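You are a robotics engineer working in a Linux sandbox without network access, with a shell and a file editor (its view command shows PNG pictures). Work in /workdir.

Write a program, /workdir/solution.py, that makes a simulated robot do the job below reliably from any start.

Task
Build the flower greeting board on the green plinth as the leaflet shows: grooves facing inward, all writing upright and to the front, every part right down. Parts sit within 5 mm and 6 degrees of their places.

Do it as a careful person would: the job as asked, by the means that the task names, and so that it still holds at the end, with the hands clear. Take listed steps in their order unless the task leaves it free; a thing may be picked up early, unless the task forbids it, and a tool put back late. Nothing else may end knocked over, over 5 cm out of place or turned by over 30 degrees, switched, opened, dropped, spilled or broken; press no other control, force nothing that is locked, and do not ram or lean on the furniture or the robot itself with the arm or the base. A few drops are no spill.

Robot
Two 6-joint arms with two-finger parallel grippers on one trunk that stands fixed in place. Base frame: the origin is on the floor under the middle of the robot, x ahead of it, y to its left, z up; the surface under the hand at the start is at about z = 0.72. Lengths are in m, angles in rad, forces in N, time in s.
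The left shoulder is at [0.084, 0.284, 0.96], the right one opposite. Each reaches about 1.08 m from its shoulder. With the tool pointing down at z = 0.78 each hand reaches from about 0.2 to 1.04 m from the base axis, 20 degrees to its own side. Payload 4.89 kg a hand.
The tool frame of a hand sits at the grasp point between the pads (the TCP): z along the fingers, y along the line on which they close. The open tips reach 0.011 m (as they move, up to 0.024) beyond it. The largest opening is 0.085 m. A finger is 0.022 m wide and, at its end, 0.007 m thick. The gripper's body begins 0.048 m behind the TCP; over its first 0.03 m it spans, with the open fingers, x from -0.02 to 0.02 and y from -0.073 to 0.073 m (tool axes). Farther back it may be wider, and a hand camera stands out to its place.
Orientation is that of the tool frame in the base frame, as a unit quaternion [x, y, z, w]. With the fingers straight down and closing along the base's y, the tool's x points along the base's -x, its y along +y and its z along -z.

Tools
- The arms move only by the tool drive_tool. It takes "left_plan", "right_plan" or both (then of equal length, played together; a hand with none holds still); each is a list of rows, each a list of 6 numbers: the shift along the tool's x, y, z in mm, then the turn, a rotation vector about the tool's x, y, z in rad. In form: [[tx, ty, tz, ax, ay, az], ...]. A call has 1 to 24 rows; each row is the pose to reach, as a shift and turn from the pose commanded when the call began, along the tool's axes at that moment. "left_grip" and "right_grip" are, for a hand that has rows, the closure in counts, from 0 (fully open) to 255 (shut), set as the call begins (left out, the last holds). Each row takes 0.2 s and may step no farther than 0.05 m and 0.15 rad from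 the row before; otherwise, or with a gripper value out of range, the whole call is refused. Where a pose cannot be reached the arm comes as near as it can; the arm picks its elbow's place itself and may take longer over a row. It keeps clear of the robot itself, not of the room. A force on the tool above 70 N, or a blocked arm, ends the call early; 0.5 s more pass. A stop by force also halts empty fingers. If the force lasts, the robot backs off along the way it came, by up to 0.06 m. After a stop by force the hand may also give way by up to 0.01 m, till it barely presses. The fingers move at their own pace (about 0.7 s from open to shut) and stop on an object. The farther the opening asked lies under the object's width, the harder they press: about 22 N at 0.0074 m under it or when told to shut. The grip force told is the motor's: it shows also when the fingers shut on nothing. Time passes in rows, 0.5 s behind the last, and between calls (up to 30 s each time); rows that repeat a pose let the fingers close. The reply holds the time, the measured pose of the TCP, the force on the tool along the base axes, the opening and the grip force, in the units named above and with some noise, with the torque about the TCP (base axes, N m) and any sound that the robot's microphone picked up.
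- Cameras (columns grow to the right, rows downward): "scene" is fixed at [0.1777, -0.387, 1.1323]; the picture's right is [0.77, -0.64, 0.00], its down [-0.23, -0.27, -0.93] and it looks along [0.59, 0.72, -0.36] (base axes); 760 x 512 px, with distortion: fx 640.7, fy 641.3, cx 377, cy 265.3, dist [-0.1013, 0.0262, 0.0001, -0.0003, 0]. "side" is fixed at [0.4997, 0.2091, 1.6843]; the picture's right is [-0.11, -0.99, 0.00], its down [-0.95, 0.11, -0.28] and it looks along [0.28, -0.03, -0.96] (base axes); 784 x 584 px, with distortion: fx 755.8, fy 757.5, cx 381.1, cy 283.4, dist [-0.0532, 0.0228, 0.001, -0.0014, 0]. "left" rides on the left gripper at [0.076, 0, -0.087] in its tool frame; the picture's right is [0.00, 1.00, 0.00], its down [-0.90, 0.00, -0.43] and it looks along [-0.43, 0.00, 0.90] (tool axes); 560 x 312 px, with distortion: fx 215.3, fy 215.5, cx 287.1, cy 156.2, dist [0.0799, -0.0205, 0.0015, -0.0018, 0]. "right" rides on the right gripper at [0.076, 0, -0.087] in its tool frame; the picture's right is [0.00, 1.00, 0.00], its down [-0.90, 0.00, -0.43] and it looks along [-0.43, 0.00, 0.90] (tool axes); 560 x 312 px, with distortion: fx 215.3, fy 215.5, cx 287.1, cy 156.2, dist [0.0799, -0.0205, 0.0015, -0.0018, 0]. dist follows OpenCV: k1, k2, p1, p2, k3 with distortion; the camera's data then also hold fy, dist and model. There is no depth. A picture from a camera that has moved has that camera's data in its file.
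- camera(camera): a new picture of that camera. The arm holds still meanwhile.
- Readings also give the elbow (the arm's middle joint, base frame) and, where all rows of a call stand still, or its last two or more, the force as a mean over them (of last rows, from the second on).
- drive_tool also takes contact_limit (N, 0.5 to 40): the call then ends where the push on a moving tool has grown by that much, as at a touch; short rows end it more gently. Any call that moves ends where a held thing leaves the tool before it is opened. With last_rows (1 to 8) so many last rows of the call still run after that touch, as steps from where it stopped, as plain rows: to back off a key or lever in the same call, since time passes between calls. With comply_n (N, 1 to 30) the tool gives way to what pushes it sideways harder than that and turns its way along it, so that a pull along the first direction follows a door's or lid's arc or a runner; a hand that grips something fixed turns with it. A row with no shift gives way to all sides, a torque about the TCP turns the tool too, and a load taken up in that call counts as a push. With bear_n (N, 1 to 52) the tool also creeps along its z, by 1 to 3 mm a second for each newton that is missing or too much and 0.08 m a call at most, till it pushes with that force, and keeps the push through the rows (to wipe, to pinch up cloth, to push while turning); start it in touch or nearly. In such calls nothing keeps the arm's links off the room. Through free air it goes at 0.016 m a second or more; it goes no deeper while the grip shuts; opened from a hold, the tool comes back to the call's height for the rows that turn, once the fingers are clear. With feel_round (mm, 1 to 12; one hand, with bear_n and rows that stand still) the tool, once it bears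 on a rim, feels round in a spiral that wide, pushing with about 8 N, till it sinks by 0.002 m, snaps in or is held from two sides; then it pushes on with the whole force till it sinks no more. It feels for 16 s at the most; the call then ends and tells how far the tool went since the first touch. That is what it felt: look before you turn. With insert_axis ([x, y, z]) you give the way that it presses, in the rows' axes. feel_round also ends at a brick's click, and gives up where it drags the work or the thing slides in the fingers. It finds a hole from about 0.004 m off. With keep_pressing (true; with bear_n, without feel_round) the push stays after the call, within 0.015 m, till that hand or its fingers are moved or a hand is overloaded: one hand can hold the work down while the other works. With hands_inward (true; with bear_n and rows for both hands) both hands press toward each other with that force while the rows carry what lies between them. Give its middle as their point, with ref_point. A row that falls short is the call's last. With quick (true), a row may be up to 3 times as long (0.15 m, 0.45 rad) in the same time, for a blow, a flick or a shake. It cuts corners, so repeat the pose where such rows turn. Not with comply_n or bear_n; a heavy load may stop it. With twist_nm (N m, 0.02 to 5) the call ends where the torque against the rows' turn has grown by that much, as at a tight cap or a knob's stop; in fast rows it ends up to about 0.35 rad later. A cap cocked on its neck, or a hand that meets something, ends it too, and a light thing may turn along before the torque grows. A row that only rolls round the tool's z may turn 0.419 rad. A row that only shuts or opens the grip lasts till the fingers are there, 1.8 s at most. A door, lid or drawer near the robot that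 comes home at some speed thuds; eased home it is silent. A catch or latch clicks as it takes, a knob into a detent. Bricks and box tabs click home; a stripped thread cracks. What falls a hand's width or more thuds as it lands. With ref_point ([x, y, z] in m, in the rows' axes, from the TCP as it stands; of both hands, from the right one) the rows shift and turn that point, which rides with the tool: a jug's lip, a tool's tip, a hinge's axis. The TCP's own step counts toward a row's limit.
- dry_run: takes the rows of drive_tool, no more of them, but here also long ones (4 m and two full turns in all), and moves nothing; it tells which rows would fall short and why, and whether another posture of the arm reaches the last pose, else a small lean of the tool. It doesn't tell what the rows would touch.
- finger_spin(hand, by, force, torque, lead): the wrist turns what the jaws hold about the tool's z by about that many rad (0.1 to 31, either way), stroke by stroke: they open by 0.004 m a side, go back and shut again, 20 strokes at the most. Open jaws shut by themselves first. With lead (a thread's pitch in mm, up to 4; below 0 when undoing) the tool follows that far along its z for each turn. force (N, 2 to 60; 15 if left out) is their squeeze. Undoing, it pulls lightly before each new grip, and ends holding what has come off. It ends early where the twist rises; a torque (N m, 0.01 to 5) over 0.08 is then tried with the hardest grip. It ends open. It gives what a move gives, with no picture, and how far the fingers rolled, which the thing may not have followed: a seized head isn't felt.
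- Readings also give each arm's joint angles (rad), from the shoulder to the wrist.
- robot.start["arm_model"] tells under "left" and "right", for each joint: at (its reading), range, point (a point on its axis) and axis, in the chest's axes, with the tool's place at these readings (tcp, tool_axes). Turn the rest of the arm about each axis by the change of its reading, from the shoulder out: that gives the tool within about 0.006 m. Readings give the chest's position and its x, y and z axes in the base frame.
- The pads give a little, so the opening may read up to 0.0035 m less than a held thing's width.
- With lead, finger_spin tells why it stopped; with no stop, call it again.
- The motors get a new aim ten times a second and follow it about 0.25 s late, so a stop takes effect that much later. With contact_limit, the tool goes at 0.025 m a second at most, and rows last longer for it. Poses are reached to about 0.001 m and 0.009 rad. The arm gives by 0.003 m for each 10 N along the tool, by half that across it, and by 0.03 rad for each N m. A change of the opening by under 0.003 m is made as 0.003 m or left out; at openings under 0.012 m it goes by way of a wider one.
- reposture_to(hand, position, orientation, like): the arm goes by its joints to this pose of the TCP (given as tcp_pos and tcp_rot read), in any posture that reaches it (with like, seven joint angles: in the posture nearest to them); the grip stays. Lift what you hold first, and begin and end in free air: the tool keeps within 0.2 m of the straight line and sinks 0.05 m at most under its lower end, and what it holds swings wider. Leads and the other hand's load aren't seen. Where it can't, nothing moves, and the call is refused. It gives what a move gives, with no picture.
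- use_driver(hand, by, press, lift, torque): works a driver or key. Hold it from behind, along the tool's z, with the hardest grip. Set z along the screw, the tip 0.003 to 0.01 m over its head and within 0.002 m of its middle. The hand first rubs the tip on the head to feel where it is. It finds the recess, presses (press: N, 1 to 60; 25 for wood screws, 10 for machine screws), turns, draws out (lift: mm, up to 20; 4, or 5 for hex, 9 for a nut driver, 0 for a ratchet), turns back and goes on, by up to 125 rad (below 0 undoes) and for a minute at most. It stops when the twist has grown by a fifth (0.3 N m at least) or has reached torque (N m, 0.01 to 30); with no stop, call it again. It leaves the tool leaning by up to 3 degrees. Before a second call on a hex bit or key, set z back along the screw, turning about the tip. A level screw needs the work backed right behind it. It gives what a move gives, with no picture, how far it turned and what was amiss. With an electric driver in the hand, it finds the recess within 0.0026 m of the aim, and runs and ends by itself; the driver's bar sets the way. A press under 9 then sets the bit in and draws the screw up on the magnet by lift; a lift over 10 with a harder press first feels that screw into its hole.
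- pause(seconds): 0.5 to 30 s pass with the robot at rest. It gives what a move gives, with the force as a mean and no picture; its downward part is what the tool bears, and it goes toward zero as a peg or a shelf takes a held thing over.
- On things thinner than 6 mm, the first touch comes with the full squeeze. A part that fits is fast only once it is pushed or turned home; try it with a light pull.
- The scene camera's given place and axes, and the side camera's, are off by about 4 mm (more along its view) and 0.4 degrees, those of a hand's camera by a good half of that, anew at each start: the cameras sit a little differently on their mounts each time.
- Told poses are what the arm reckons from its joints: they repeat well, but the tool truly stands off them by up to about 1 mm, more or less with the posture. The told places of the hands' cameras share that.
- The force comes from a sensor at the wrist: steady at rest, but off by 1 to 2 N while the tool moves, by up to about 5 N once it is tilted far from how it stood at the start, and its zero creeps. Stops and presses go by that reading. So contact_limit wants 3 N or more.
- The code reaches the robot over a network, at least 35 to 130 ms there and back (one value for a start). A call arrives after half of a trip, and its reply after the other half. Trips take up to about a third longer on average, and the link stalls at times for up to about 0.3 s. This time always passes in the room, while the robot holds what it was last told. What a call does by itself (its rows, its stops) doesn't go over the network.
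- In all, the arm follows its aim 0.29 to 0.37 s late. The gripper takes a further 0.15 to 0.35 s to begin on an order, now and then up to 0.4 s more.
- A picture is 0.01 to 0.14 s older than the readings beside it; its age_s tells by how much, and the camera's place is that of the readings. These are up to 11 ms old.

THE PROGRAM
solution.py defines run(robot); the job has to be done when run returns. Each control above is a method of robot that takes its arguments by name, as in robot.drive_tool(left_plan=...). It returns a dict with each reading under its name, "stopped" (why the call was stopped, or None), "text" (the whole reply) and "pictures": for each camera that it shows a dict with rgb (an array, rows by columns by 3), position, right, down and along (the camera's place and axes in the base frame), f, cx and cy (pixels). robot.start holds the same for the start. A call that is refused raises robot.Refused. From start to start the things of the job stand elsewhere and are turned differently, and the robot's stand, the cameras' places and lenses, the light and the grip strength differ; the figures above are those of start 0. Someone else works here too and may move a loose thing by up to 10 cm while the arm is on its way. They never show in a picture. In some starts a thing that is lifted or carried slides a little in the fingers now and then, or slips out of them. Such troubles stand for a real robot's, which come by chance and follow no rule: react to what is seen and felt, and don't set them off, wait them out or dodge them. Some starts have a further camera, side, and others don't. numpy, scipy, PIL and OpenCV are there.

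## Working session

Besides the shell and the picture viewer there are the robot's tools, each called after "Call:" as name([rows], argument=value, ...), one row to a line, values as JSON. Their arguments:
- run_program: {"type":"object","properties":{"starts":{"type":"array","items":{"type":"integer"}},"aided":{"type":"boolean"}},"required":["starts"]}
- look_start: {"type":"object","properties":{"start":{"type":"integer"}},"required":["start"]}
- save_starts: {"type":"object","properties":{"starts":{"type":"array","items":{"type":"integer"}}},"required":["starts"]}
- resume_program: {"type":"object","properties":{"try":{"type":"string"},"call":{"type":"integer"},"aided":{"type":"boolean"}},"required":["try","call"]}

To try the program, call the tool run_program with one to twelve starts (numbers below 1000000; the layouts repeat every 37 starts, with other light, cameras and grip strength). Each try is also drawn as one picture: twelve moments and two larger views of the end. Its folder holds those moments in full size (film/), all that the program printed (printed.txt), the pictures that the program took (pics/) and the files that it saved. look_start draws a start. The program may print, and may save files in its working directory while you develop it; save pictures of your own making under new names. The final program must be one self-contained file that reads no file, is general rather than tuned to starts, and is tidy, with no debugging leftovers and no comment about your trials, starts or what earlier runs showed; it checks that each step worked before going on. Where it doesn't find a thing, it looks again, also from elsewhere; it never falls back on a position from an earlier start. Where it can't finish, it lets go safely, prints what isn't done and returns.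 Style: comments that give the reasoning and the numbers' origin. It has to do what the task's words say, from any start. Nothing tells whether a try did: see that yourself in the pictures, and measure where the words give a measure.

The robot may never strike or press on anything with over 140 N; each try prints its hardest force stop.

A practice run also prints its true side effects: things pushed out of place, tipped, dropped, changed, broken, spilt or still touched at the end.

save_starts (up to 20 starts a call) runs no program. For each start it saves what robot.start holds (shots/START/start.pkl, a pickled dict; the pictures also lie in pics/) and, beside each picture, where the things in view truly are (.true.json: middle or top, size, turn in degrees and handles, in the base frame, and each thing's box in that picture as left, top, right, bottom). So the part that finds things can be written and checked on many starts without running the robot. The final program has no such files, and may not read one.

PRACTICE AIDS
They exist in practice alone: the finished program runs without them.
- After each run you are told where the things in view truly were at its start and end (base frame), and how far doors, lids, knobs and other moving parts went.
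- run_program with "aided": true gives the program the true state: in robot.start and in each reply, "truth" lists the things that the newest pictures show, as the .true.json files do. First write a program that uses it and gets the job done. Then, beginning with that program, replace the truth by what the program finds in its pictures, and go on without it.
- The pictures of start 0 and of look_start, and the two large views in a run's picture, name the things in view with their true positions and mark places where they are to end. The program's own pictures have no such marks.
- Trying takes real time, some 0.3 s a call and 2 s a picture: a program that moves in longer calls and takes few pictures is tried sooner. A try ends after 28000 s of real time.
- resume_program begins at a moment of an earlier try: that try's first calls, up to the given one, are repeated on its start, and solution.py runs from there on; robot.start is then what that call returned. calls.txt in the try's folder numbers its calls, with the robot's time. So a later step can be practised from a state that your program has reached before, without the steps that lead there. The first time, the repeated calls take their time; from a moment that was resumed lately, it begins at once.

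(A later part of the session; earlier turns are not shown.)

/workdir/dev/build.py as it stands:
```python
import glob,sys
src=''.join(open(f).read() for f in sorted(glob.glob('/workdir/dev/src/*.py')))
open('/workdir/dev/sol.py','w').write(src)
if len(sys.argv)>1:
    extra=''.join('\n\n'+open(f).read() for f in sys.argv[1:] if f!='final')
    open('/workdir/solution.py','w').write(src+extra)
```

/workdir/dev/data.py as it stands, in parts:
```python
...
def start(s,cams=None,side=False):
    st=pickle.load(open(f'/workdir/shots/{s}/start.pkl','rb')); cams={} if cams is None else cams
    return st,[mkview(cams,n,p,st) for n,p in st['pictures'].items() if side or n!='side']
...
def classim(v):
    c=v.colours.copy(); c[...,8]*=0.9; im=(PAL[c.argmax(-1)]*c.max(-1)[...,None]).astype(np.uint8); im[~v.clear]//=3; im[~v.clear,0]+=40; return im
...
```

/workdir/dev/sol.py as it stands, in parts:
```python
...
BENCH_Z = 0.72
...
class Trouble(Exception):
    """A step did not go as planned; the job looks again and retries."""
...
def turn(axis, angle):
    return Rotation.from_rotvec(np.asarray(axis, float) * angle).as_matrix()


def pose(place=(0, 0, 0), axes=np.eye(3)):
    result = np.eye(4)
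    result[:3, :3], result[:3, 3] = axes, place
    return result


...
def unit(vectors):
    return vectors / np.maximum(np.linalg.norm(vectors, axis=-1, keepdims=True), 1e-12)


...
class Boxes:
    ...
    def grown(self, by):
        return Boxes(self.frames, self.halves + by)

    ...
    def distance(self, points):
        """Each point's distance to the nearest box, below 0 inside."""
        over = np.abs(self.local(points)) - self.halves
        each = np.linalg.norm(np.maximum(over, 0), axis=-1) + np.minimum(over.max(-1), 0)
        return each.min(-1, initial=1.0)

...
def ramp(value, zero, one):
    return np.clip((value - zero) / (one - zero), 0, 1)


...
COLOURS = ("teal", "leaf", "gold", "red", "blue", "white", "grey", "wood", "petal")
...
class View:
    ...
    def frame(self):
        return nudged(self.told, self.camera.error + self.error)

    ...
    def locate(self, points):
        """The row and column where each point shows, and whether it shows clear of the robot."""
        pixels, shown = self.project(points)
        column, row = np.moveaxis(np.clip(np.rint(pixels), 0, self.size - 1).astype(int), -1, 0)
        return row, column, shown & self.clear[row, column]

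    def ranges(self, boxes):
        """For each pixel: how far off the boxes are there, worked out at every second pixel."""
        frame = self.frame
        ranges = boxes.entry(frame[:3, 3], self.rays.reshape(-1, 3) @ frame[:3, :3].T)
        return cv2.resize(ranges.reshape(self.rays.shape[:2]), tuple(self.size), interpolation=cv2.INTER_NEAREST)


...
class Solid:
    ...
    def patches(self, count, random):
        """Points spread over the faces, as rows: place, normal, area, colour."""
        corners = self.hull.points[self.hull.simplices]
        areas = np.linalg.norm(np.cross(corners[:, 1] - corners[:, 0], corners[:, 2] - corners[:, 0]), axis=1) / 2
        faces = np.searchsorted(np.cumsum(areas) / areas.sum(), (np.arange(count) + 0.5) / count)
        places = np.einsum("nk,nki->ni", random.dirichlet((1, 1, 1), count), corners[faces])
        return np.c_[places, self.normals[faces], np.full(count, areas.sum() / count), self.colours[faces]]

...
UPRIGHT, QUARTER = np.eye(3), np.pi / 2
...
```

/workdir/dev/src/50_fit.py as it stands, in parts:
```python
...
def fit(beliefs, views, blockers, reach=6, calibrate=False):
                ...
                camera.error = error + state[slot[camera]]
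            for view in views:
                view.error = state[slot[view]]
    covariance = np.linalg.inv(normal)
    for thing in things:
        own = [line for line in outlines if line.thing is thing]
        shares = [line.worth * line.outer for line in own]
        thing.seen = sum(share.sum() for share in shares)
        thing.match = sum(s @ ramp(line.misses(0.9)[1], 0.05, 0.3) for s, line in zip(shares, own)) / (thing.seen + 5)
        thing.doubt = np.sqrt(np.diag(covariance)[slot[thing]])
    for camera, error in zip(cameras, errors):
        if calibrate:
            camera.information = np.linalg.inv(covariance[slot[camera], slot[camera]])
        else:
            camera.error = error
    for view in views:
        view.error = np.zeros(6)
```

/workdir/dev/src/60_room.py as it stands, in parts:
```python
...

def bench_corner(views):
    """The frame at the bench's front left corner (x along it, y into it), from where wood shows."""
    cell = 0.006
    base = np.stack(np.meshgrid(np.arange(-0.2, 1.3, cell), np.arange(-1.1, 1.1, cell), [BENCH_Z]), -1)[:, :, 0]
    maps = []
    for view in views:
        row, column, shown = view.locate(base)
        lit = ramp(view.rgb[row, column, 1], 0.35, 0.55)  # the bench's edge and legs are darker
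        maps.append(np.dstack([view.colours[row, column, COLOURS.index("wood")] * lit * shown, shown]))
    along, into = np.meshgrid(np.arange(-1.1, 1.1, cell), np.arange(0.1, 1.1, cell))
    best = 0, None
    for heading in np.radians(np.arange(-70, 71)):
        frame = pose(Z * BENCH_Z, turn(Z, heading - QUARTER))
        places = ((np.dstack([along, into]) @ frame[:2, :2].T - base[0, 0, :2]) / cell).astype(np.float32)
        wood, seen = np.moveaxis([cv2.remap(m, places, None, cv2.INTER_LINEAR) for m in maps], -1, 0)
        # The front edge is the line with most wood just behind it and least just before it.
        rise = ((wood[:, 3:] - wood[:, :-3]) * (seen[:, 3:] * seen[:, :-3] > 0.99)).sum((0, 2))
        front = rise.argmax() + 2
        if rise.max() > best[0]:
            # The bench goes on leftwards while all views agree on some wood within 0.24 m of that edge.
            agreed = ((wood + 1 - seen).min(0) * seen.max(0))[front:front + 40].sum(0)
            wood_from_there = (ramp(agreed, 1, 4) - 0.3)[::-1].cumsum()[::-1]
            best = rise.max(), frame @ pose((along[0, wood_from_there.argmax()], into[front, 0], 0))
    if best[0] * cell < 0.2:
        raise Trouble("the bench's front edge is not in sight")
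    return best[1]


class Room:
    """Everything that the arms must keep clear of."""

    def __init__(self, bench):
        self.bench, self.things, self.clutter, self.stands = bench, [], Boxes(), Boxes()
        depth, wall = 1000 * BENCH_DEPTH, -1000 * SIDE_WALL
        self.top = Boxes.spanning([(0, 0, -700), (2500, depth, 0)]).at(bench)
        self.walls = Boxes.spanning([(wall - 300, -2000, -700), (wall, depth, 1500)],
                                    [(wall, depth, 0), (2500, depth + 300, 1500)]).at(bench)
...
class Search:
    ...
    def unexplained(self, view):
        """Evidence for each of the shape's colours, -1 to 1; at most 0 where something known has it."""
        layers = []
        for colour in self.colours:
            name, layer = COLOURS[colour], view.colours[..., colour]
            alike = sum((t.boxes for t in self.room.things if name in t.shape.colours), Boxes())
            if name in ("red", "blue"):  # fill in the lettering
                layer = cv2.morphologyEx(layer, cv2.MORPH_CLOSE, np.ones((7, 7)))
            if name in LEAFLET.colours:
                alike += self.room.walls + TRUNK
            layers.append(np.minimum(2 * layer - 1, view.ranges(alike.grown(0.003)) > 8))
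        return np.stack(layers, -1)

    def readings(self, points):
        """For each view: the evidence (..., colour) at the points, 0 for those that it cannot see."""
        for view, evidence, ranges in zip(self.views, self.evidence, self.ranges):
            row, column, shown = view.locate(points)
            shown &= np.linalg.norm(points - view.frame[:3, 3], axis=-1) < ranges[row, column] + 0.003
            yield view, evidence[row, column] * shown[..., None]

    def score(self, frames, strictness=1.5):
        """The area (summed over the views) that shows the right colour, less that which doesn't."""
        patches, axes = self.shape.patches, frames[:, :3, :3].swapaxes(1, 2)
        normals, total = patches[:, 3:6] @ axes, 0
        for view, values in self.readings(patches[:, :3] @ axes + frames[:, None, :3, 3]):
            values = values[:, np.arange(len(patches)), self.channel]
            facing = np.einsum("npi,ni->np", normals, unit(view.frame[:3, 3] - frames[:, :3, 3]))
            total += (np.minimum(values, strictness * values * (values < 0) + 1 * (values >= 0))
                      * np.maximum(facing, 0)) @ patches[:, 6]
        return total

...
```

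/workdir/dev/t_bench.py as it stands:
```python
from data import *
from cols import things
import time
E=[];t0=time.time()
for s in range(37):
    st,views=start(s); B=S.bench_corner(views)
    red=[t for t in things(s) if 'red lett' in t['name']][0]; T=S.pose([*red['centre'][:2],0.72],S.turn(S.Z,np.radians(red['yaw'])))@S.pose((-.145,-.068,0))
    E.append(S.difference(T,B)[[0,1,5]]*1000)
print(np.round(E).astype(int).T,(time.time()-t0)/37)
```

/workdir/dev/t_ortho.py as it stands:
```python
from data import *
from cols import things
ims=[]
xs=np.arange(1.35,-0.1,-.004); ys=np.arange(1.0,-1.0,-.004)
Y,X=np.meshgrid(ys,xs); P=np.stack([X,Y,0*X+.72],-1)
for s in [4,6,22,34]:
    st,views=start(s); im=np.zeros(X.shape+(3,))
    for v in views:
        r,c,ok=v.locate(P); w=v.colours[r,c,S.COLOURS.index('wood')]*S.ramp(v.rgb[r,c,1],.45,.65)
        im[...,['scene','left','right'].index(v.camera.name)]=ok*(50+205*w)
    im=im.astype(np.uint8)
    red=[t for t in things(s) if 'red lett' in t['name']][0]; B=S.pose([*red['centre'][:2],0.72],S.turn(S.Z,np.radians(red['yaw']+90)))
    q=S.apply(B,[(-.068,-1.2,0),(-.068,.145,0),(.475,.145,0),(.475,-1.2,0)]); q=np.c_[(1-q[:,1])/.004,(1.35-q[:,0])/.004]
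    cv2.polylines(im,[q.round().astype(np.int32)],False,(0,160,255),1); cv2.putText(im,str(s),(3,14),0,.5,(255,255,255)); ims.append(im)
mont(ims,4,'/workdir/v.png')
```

View /workdir/v.png

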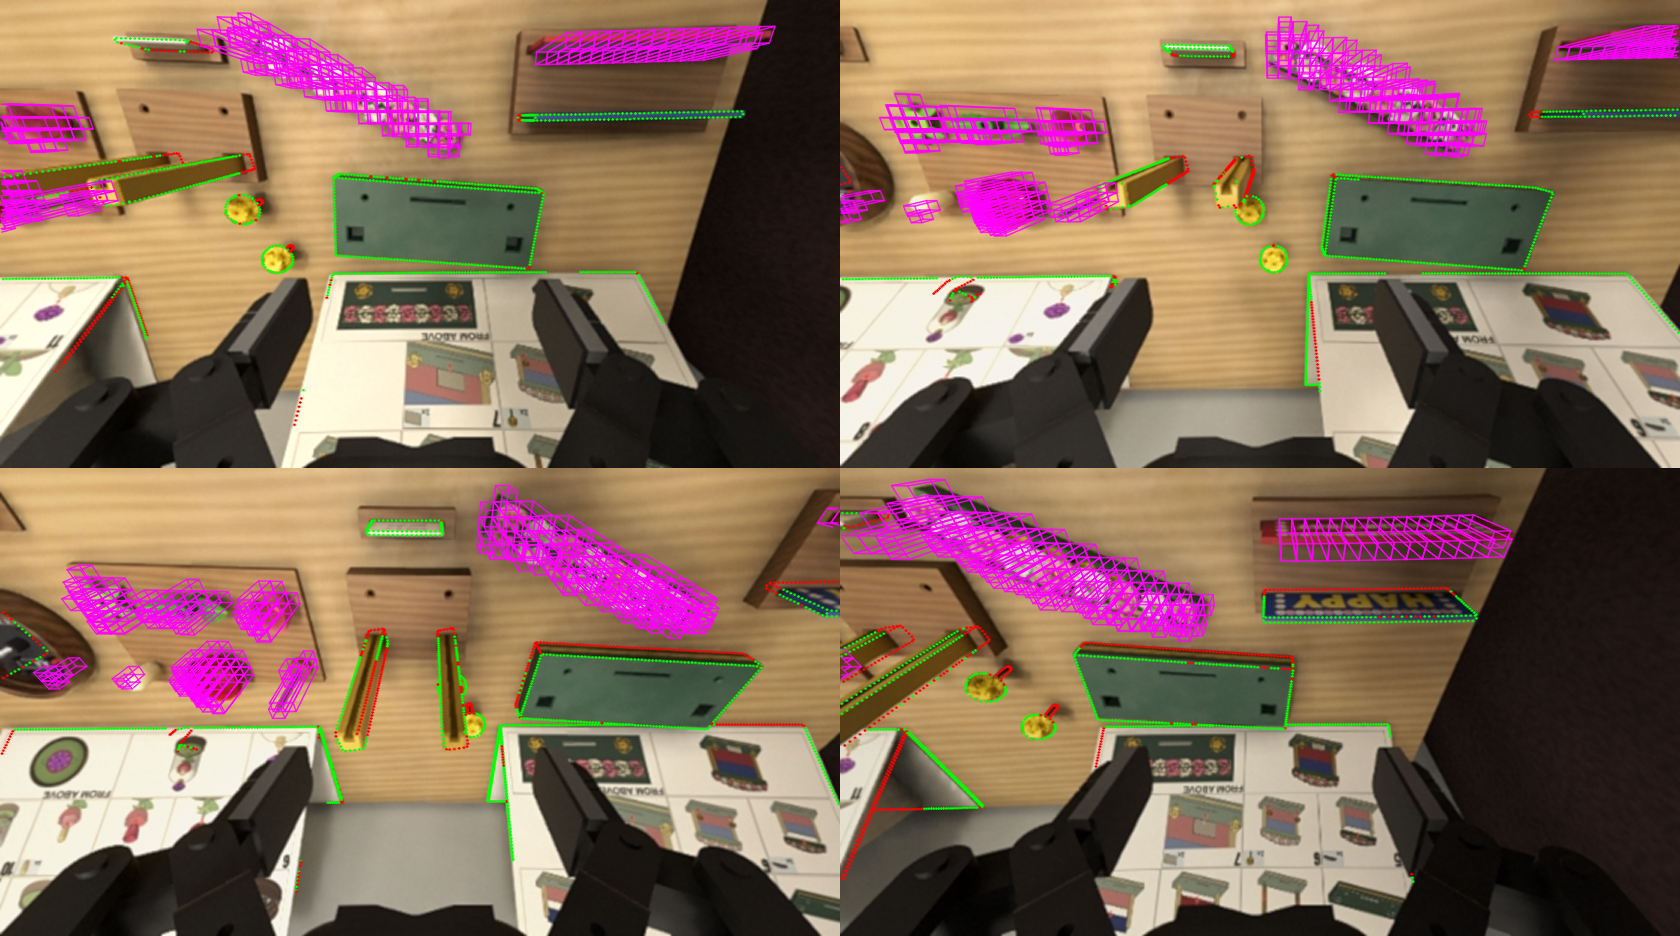

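```bash
cd /workdir/dev && python - <<'EOF'
p='src/60_room.py'; s=open(p).read()
s=s.replace('''        layers = []
        for colour in self.colours:''','''        layers, bench = [], view.ranges(self.room.top)
        for colour in self.colours:''').replace("view.ranges(alike.grown(0.003)) > 8))","view.ranges(alike.grown(0.003)) >= bench))")
s=s.replace('''        normals, total = patches[:, 3:6] @ axes, 0
        for view, values in self.readings(patches[:, :3] @ axes + frames[:, None, :3, 3]):
            values = values[:, np.arange(len(patches)), self.channel]
            facing = np.einsum("npi,ni->np", normals, unit(view.frame[:3, 3] - frames[:, :3, 3]))
            total += (np.minimum(values, strictness * values * (values < 0) + 1 * (values >= 0))
                      * np.maximum(facing, 0)) @ patches[:, 6]
''','''        normals, total = patches[:, 3:6] @ axes, 0
        sunk = np.outer(frames[:, 2, 2] > 0.98, self.shape.stand.distance(patches[:, :3]) < 0)
        for view, values in self.readings(patches[:, :3] @ axes + frames[:, None, :3, 3]):
            values = values[:, np.arange(len(patches)), self.channel] * ~sunk
            facing = np.einsum("npi,ni->np", normals, unit(view.frame[:3, 3] - frames[:, :3, 3]))
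            total += (np.minimum(values, 0) * strictness + np.maximum(values, 0)) * np.maximum(facing, 0) @ patches[:, 6]
''')
open(p,'w').write(s)
p='src/50_fit.py'; s=open(p).read()
s=s.replace("(thing.seen + 5)","(thing.seen + 15)")
open(p,'w').write(s)
EOF
python build.py; python t_search.py 4 23 29| cut -c1-120;  sed -i 's/^for s in \[4,6.*/for s in [10,15,14,20]:/' t_ortho.py && python t_ortho.py && python - <<'EOF'
from data import *
a=cv2.imread('/workdir/v.png')[:,:,:]; a=cv2.resize(a,None,fx=.8,fy=.8)
ims=[]
for s,i in ((10,'scene'),(15,'left'),(15,'scene'),(20,'left')):
    st,views=start(s); v=[v for v in views if v.camera.name==i][0]; ims.append(cv2.resize(classim(v),(400,260)))
cv2.imwrite('/workdir/v.png',np.vstack([a,np.hstack(ims)]))
EOF
```

```text
4 bench [ 8. -2.  0.]
   leaflet [0.275 0.334 0.01 ] 0.92 537 217.5 | 0.91/538/217.5 0.91/540/203.6 0.91/540/206.5 0.87/345/76.7 1.7s
   leaflet [0.966 0.338 0.001] 0.87 345 89.4 | 0.54/261/61.9 0.44/402/52.5 0.43/404/51.0 0.05/285/-10.9 1.5s
   plinth [-1.1 -6.2  0.4 -0.2  0. ] 0.75 636 69.5 | 0.71/634/69.3 0.71/634/71.6 0.70/637/64.9 0.19/3/1.1 1.7s
   post [-2.4 -4.3  0.6 11.   0.2] 0.76 221 4.3 | 0.75/223/4.0 0.66/184/2.3 0.00/0/0.3 0.00/0/0.0 1.4s
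   post [-1.5 -5.2  0.1  9.7  0.8] 0.69 165 2.2 | 0.69/165/2.1 0.69/165/2.0 0.00/0/0.3 0.00/2/0.0 1.3s
   red panel [-2.1 -4.4  1.  -0.1  0.2] 0.88 214 2.7 | 0.24/53/-0.7 0.23/38/-1.4 0.07/110/-4.6 0.06/135/-3.8 1.5s
   blue panel [-1.2 -4.3  1.  -0.1  0.2] 0.93 260 1.4 | 0.25/20/-0.1 0.14/39/-0.3 1.1s
   crown [-4.1 -8.3 -3.4 -0.7  1.3] 0.68 962 -0.4 | 0.22/22/0.1 0.15/367/-13.3 0.09/195/-10.3 0.00/2/0.0 1.4s
   posy [-3.2 -5.5  1.5 39.5  0.1] 0.66 124 2.4 | 0.62/128/3.0 0.61/127/3.2 0.31/73/-0.4 0.27/94/-0.9 1.3s
   posy [-3.4 -6.9  0.9 40.9  0.3] 0.64 128 3.1 | 0.62/129/3.1 0.61/127/3.2 0.42/80/-0.6 0.26/94/-0.9 1.4s
   name card [-3.5 -5.2  1.9 -0.1  0.2] 0.69 79 0.8 | 0.33/32/0.2 0.27/33/0.3 0.26/31/0.3 0.11/46/-0.8 1.4s
84
23 bench [-2. 84.  0.]
   leaflet [ 0.28   0.344 -0.022] 0.91 533 202.2 | 0.80/346/90.9 0.73/523/211.7 0.21/455/199.7 0.08/320/77.1 1.6s
   leaflet [0.963 0.342 0.007] 0.80 347 91.6 | 0.19/368/55.3 0.13/367/61.5 0.08/319/79.1 1.5s
   plinth [ 1.3 -0.1  0.  -0.3  0. ] 0.88 675 85.1 | 0.88/678/84.7 0.88/676/85.7 0.11/11/0.9 1.5s
   post [ 2.2 -0.6 -0.7 13.4  0.3] 0.77 222 4.1 | 0.76/225/3.6 0.54/181/1.9 0.20/184/-6.1 0.00/0/0.0 1.6s
   post [ 2.1 -3.   0.7 10.7  0.4] 0.67 164 2.1 | 0.67/163/2.2 0.24/209/-1.7 0.17/148/-3.8 0.00/0/0.0 1.5s
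   red panel [-606.1 -693.9  -35.3    2.1   90.3] 0.26 46 1.3 | 0.23/36/-0.7 0.08/133/-5.0 0.04/165/-2.4 0.02/25/1.2 1.7
   blue panel [1.1 0.5 0.9 0.  0.6] 0.94 322 2.0 | 0.26/15/0.3 0.21/53/-0.3 0.01/28/1.0 1.4s
   crown [-408.1 -485.6  -14.8    6.6   90. ] 0.27 17 -0.2 | 0.14/370/-12.0 0.11/196/-10.5 0.03/168/-13.8 0.00/0/0.0 1.4
   posy [ 0.4 -1.4 -1.2 11.   0.4] 0.74 158 4.0 | 0.73/159/3.9 0.68/137/3.5 0.28/80/-0.6 0.25/94/-0.9 1.3s
   posy [  0.2  -0.3   0.5 -32.5   0.1] 0.69 136 3.6 | 0.68/137/3.6 0.43/79/-0.8 0.25/104/-1.3 0.25/106/-2.1 1.2s
   name card [ 255.3 -438.4  -23.7    0.3   90. ] 0.28 34 2.0 | 0.03/20/2.4 0.00/19/2.5 0.00/18/2.4 0.00/18/2.4 1.4s
143
29 bench [ -15.  177. -140.]
   leaflet [0.965 0.338 0.   ] 0.82 368 102.2 | 0.41/415/62.5 0.34/479/173.0 0.27/480/160.3 0.17/483/180.0 1.5s
   leaflet [0.241 0.342 0.097] 0.35 489 168.7 | 0.29/477/177.4 0.29/478/179.6 0.28/480/163.3 0.22/65/2.3 1.5s
   plinth [-0.3 -5.7 -0.1 -0.2  0. ] 0.84 656 81.8 | 0.84/659/81.8 0.84/659/81.8 0.84/658/81.6 0.10/5/1.0 1.5s
   post [ 0.2 -4.6  0.6 10.4  0.5] 0.59 226 2.5 | 0.58/184/2.1 0.09/243/-5.2 0.00/0/0.0 0.00/0/0.1 1.2s
   post [-0.1 -6.5  1.4 10.1  0.5] 0.63 166 2.0 | 0.61/166/2.0 0.10/243/-5.8 0.00/0/0.0 0.00/0/0.1 1.4s
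   red panel [362.4  56.3  -3.3  25.2   0.7] 0.29 52 -1.1 | 0.19/48/1.1 0.06/106/-3.5 0.05/212/-12.3 0.01/30/1.6 2.0s
   blue panel [   8.2 -952.6  -36.3   23.    89.7] 0.13 48 1.1 | 0.09/37/-0.9 0.00/18/-0.1 0.00/19/1.3 0.00/0/0.0 1.7s
   crown [289.3  78.8  -1.6  34.    0.3] 0.17 124 -8.3 | 0.12/223/-9.6 0.00/1/-1.1 0.00/17/0.0 1.3s
   posy [-2.  -7.2  0.9  8.4  0.3] 0.61 131 3.6 | 0.55/103/2.0 0.31/95/-0.9 0.26/95/-1.7 0.21/101/-1.2 1.4s
   posy [-2.  -6.8  1.6  5.3  0.1] 0.55 102 2.1 | 0.54/102/2.0 0.28/74/-0.5 0.26/94/-1.7 0.23/93/-1.1 1.4s
   name card [278.7 327.3 -21.6   0.4  89.4] 0.62 71 0.9 | 0.29/47/3.5 0.23/118/2.5 0.03/25/3.0 0.00/24/3.4 1.7s
232
```

View /workdir/v.png

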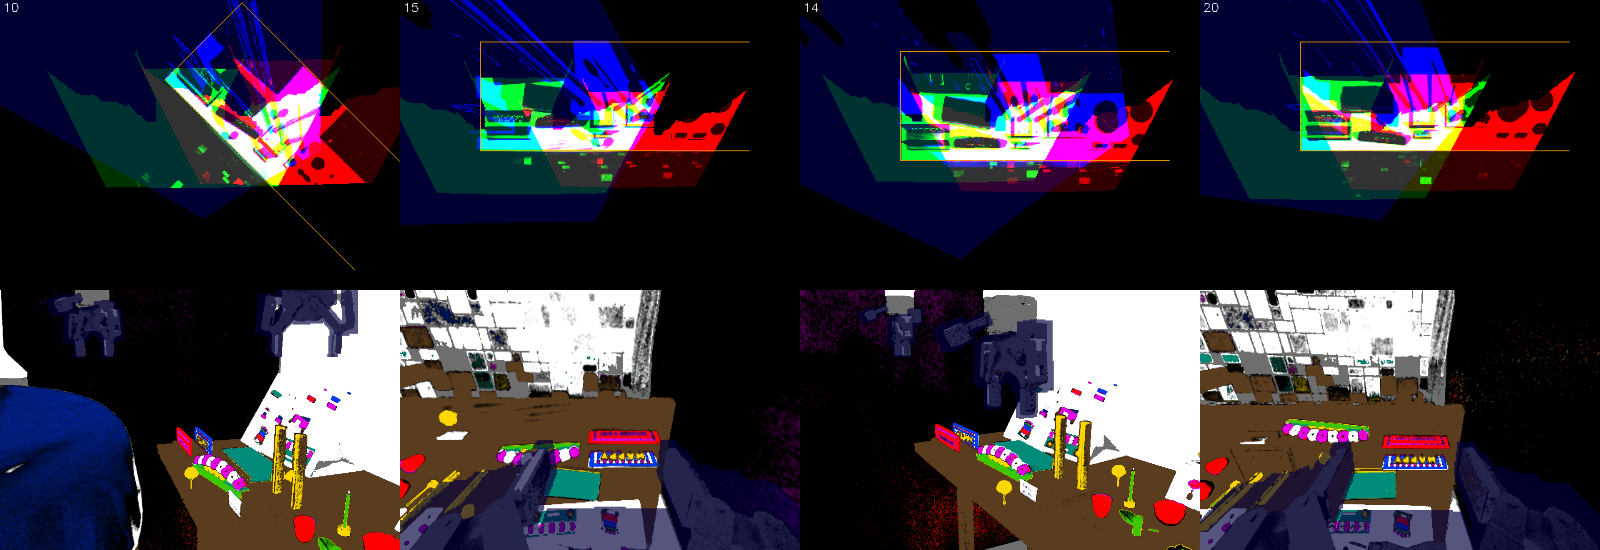

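```bash
cd /workdir/dev && python - <<'EOF'
p='src/60_room.py'; s=open(p).read()
a=s.index('def bench_corner'); b=s.index('class Room:')
s=s[:a]+'''def bench_corner(views):
    """The frame at the bench's front left corner (x along it, y into it), from where wood shows."""
    cell = 0.005
    base = np.stack(np.meshgrid(np.arange(-0.2, 1.3, cell), np.arange(-1.1, 1.1, cell), [BENCH_Z]), -1)[:, :, 0]
    wood, seen = np.zeros((2, *base.shape[:2]))
    for view in views:
        row, column, shown = view.locate(base)
        lit = ramp(view.rgb[row, column, 1], 0.35, 0.55)  # the bench's edge and legs are darker
        wood += view.colours[row, column, COLOURS.index("wood")] * lit * shown
        seen += shown
    # Only at the bench's own height do most views agree on wood, and over more than thin streaks.
    wood = ndimage.binary_opening(wood > 0.6 * seen, np.ones((3, 3)))[seen > 0]
    points, bins = base[seen > 0], np.arange(-2, 2, cell)

    def edge(distances, weights):
        """The distance beyond which the weights add up to most, and that sum."""
        beyond = np.histogram(distances, bins, weights=weights)[0][::-1].cumsum()[::-1]
        last = len(beyond) - 1 - beyond[::-1].argmax()
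        return beyond[last], bins[last]

    (area, front), heading = max((edge(points @ turn(Z, heading)[:, 0], wood - 0.25), heading)
                                 for heading in np.radians(np.arange(-70, 70, 0.5)))
    if area * cell ** 2 < 0.02:
        raise Trouble("the bench is not in sight")
    axes = turn(Z, heading - QUARTER)
    along, into = (points @ axes)[:, :2].T
    strip = abs(into - front - 0.15) < 0.15  # farther back a leaflet hides the end
    return pose(axes @ (edge(along[strip], wood[strip] - 0.15)[1], front, BENCH_Z), axes)


'''+s[b:]
open(p,'w').write(s)
EOF
python build.py; python t_bench.py; python t_search.py 1 2 6 9 14 16 21 23 24 29 35 > out.txt; grep bench out.txt | tr '\n' ' '; python - <<'EOF'
import re,collections
D=collections.defaultdict(list)
for l in open('/workdir/dev/out.txt'):
    if 'bench' in l: s=l.split()[0]
    m=re.match(r'\s+([a-z ]+) \[(.*)\] (\S+) (\d+) (\S+) \| (.*)',l)
    if m:
        e=[float(x) for x in m[2].split()]
        bad=m[1]!='leaflet' and (max(map(abs,e[:3]))>9 or e[4]>5)
        D[m[1]].append(m[3][2:]+('!' if bad else ''))
        if bad or m[1]=='leaflet' and abs(e[1]-.33)>.03: print(s,l.strip()[:130])
for k,v in D.items(): print(k,' '.join(v))
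EOF
```

```text
1 bench [ -0. -10.   0.] 2 bench [ 5. -5.  0.] 6 bench [ 0. -5.  0.] 9 bench [ 5.  3. -9.] 14 bench [  377.   475. -1222.] 16 bench [  385.   467. -1222.] 21 bench [-0. -0. -9.] 23 bench [ -71.  212. -436.] 1 blue panel [-3.3 21.5 -0.8  0.2  0.7] 0.79 265 1.0 | 0.00/51/0.0 0.00/16/0.7 1.1s
1 name card [ 302.9 -163.1  -21.8    0.    89.5] 0.46 104 4.2 | 0.46/104/4.2 0.45/101/4.3 0.32/83/0.5 0.24/67/2.9 1.7s
6 blue panel [ 13.4 -15.5  -0.3   0.1   0.3] 0.72 222 0.0 | 0.21/73/0.1 0.00/8/1.3 1.2s
6 crown [-13.1  12.8  -4.    0.1   0.2] 0.70 897 -4.6 | 0.60/757/-8.6 0.20/8/-0.1 0.16/360/-15.1 0.11/382/-14.5 1.9s
9 crown [-20.1 -16.4  -2.    0.2   0.6] 0.60 685 3.2 | 0.34/88/3.0 0.34/43/0.2 0.22/24/-0.1 0.15/330/-12.1 1.6s
9 posy [  37.  -263.4  -13.4  -26.4   88.2] 0.42 121 -0.9 | 0.25/142/-1.4 0.25/147/-1.4 0.05/55/0.3 0.01/53/0.3 1.5s
14 leaflet [ 0.79   0.558 -1.559] 0.44 273 55.4 | 0.18/430/35.0 0.16/289/61.9 0.04/144/-0.9 1.3s
14 leaflet [ 1.039  0.008 -1.568] 0.37 34 0.0 | 0.12/419/15.1 0.11/185/2.6 0.00/100/0.0 1.2s
14 red panel [ 138.2 -688.8    0.4  -31.     0. ] 0.07 107 -4.1 | 0.03/110/-2.2 0.00/49/-2.1 0.00/0/0.0 0.00/20/0.6 1.8s
14 blue panel [ 318.8 -213.2    0.4   -7.6    0.3] 0.05 63 -5.6 | 0.00/18/0.8 0.00/0/0.0 1.0s
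14 crown [307.8   9.8  -1.7 -15.6   0.7] 0.25 408 -8.2 | 0.13/310/-15.5 0.07/183/-10.6 0.9s
14 name card [267.9 136.7 -21.6  -2.1  89.5] 0.55 107 3.2 | 0.46/81/2.4 0.12/75/5.6 0.12/75/5.6 0.06/82/5.8 1.5s
16 leaflet [ 0.777  0.553 -1.556] 0.45 314 56.3 | 0.37/305/63.1 0.24/111/4.4 0.17/314/-0.2 1.2s
16 leaflet [ 0.46  -0.209 -0.932] 0.18 168 4.0 | 0.18/181/25.1 0.16/351/-0.4 0.11/285/6.7 1.3s
16 red panel [  58.3 -920.4  -36.7    0.9   89.3] 0.26 51 0.3 | 0.09/63/-5.0 0.06/133/-4.8 0.03/110/-2.2 0.00/21/0.3 2.1s
16 blue panel [ 369.2 -703.7  -35.9  -35.1   90.1] 0.01 19 0.4 | 0.00/47/-3.3 0.9s
16 crown [442.6 -56.6  -0.3  -3.1   0.6] 0.17 295 -8.7 | 0.17/13/-0.3 0.15/370/-13.0 0.15/367/-14.1 1.6s
16 posy [182.6 -13.7  -8.3  -7.1 103.4] 0.48 95 -0.9 | 0.30/105/-1.3 0.29/105/-1.2 0.25/77/-1.4 0.24/105/-1.7 1.3s
16 name card [ 297.4 -164.9  -22.2   -0.9   89.5] 0.55 75 2.6 | 0.49/60/2.5 0.45/109/2.1 0.20/64/4.1 0.02/20/2.5 1.4s
21 crown [-23.1  17.1 -15.   -1.2  89.9] 0.35 310 5.8 | 0.12/218/-12.5 0.12/3/0.0 0.00/10/0.0 0.00/0/0.0 1.3s
23 leaflet [ 0.286  0.503 -0.011] 0.25 48 0.0 | 0.16/242/-16.3 0.16/286/5.9 1.1s
23 red panel [-614.7 -726.   -37.2   17.5   90.4] 0.28 42 1.0 | 0.13/41/-0.8 0.06/153/-4.2 0.00/15/-0.5 0.00/0/0.0 1.5s
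23 crown [ 10.   25.5 -12.3   1.4  91.2] 0.52 624 -2.4 | 0.35/513/-4.2 0.14/373/-12.8 0.13/274/-10.9 0.08/4/0.1 1.4s
23 name card [  79.4 -334.   -23.5   -0.6   90.1] 0.50 104 5.0 | 0.50/104/5.3 0.38/105/5.1 0.35/108/5.1 0.27/98/4.9 1.4s
leaflet 95 53 92 82 85 81 89 87 44 37 45 18 87 55 91 25
plinth 78 61 77 75 73 74 66 88
post 74 78 72 72 77 66 75 74 68 63 76 69 76 70 77 68
red panel 91 90 91 89 07! 26! 89 28!
blue panel 79! 92 72! 87 05! 01! 92 92
crown 69 71 70! 60! 25! 17! 35! 52!
posy 59 59 65 53 72 60 74 42! 56 53 57 48! 69 67 73 69
name card 46! 75 69 81 55! 55! 67 50!Traceback (most recent call last):
  File "/workdir/dev/t_bench.py", line 6, in <module>
    st,views=start(s); B=S.bench_corner(views)
                         ~~~~~~~~~~~~~~^^^^^^^
  File "/workdir/dev/sol.py", line 674, in bench_corner
    raise Trouble("the bench is not in sight")
sol.Trouble: the bench is not in sight
Traceback (most recent call last):
  File "/workdir/dev/t_search.py", line 9, in <module>
    room=S.Room(S.bench_corner([l['view'] for l in L])); print(s,'bench',(S.difference(B,room.bench)[[0,1,5]]*1000).round())
                ~~~~~~~~~~~~~~^^^^^^^^^^^^^^^^^^^^^^^^
  File "/workdir/dev/sol.py", line 674, in bench_corner
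    raise Trouble("the bench is not in sight")
sol.Trouble: the bench is not in sight
```

```bash
cd /workdir/dev && python - <<'EOF'
p='src/60_room.py'; s=open(p).read()
a=s.index('    wood = ndimage.binary_opening(wood'); b=s.index('class Room:')
s=s[:a]+'''    points, bins = base[ndimage.binary_opening(wood > 0.6 * seen, np.ones((3, 3)))], np.arange(-2, 2, cell)

    def edge(way):
        """The line across this way that has most wood in the 0.08 m behind it, and none before it."""
        before = np.r_[0, np.histogram(points @ way, bins)[0].cumsum()]
        worth = before[16:] - 3 * before[:-16]
        return worth.max(), bins[worth.argmax()]

    (area, front), heading = max((edge(turn(Z, heading)[:, 0]), heading)
                                 for heading in np.radians(np.arange(-70, 70, 0.5)))
    if area * cell ** 2 < 0.01:
        raise Trouble("the bench is not in sight")
    axes = turn(Z, heading - QUARTER)
    return pose(axes @ (np.percentile(points @ axes[:, 0], 0.3), front, BENCH_Z), axes)


'''+s[b:]
open(p,'w').write(s)
EOF
cat > t_all.sh <<'EOF'
python t_search.py $@ > out.txt; grep bench out.txt | tr '\n' ' '; echo; python - <<'EOF2'
import re,collections
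D=collections.defaultdict(list)
for l in open('/workdir/dev/out.txt'):
    if 'bench' in l: s=l.split()[0]
    m=re.match(r'\s+([a-z ]+) \[(.*)\] (\S+) (\d+) (\S+) \| (.*)',l)
    if m:
        e=[float(x) for x in m[2].split()]
        bad=m[1]!='leaflet' and (max(map(abs,e[:3]))>9 or e[4]>5)
        D[m[1]].append(m[3][2:]+('!' if bad else ''))
        if bad or m[1]=='leaflet' and abs(e[1]-.33)>.03: print(s,l.strip()[:110])
for k,v in D.items(): print(k,' '.join(v))
EOF2
EOF
python build.py; python t_bench.py; bash t_all.sh 1 2 6 9 14 16 21 23 24 29 35
```

```text
[[-25   8  10  15  62 -11   1  22  10  17   3   5   5  17  -1   5  32   5
    5  16  15   7   0  -9  14 -65  20   6  10  15  15   5  22 -20 -10  20
    6]
 [ -5 -28  -5  -5  -9 -24 -14 -10  -5 -25 -13  -5   0  -5 -19  -5 -27 -10
  -15 -22  -5 -29  -5   0 -15   0  -5  -9  -4 -10 -28  -5 -21   0 -21 -12
  -14]
 [  0  26   0   0   9  17   9   0   0  26  17   0   0   0   9   0  26   0
    9  26   0  35   0   0  -9   0   0   9   9   9  17   0  26   0  52  17
    9]] 0.16864091641194112
1 bench [  0. -10.   0.] 2 bench [ 5. -5.  0.] 6 bench [ 4.  4. -9.] 9 bench [12.  1.  0.] 14 bench [ 5. -5.  0.] 16 bench [ 5. -5.  0.] 21 bench [ 5. -5.  0.] 23 bench [ 14. -26.  61.] 24 bench [ -64.   11. -218.] 29 bench [10. -5.  0.] 35 bench [ 18. -29.  70.] 
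1 blue panel [-3.3 21.5 -0.8  0.2  0.7] 0.79 265 1.0 | 0.00/51/0.0 0.00/16/0.7 1.2s
1 name card [ 302.9 -163.1  -21.8    0.    89.5] 0.46 104 4.2 | 0.46/104/4.2 0.45/101/4.3 0.32/83/0.5 0.24/67/2.
6 red panel [-17.2  11.2  -0.7  -0.1   4. ] 0.73 204 1.7 | 0.34/51/-2.0 0.29/60/-0.4 0.06/214/-11.3 0.00/0/0.0 1
6 name card [-71.1 465.2 -20.8  -3.7  89.4] 0.55 89 3.2 | 0.51/94/0.8 0.34/135/3.2 0.29/133/3.5 0.28/133/3.8 1.5
9 posy [  20.1 -268.7  -13.2  -16.1   88.1] 0.42 130 -0.9 | 0.26/145/-1.1 0.23/150/-2.3 0.23/142/-1.2 0.09/46/0.
16 blue panel [ -4.1 -17.   -0.1  -0.3   0.1] 0.73 219 0.1 | 0.19/79/-0.9 0.02/16/1.4 1.3s
16 crown [-17.3  15.6 -13.4  -3.1  90.1] 0.67 292 6.0 | 0.59/490/-2.3 0.28/6/0.5 0.15/367/-15.1 0.12/228/-10.2 1.
21 crown [-4.7 27.4 -0.   1.2  1.1] 0.56 729 -11.7 | 0.38/306/-3.5 0.18/17/0.3 0.12/369/-19.5 0.09/210/-10.1 1.4s
23 crown [ -8.6   9.  -14.1   4.5  91.2] 0.55 546 2.1 | 0.32/379/-3.9 0.16/10/-0.1 0.15/363/-13.6 0.13/363/-17.9 
23 name card [-218.5 -423.6  -23.1   33.6   89.8] 0.42 45 0.8 | 0.31/33/1.2 0.28/35/1.0 0.24/35/1.0 0.24/32/0.5 1
24 crown [-19.4   2.5 -15.5   2.8  89.8] 0.53 318 -0.3 | 0.42/621/-0.7 0.26/15/-0.2 0.08/200/-8.1 1.4s
35 crown [ -5.9  22.1 -14.8   0.2  89.9] 0.55 290 10.2 | 0.51/273/5.5 0.20/21/0.5 0.15/360/-13.4 0.15/370/-18.4 1
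35 name card [ 350.2 -340.8  -23.4   -1.5   90.1] 0.34 33 1.4 | 0.34/33/1.4 0.29/28/0.3 0.12/32/1.2 0.11/24/1.5 1
leaflet 95 53 92 82 85 20 89 42 92 86 93 85 90 87 91 80 91 86 90 81 91 82
plinth 78 61 77 76 73 74 65 87 75 84 77
post 74 78 72 72 76 70 70 67 69 64 77 69 76 68 77 67 74 61 59 62 73 56
red panel 91 90 73! 89 89 91 89 89 90 87 88
blue panel 79! 92 92 91 94 73! 92 92 93 93 93
crown 69 71 70 73 67 67! 56! 55! 53! 64 55!
posy 59 59 65 53 70 60 75 42! 59 56 77 53 70 68 74 69 59 31 61 55 73 62
name card 46! 75 55! 82 68 75 67 42! 69 68 34!
```

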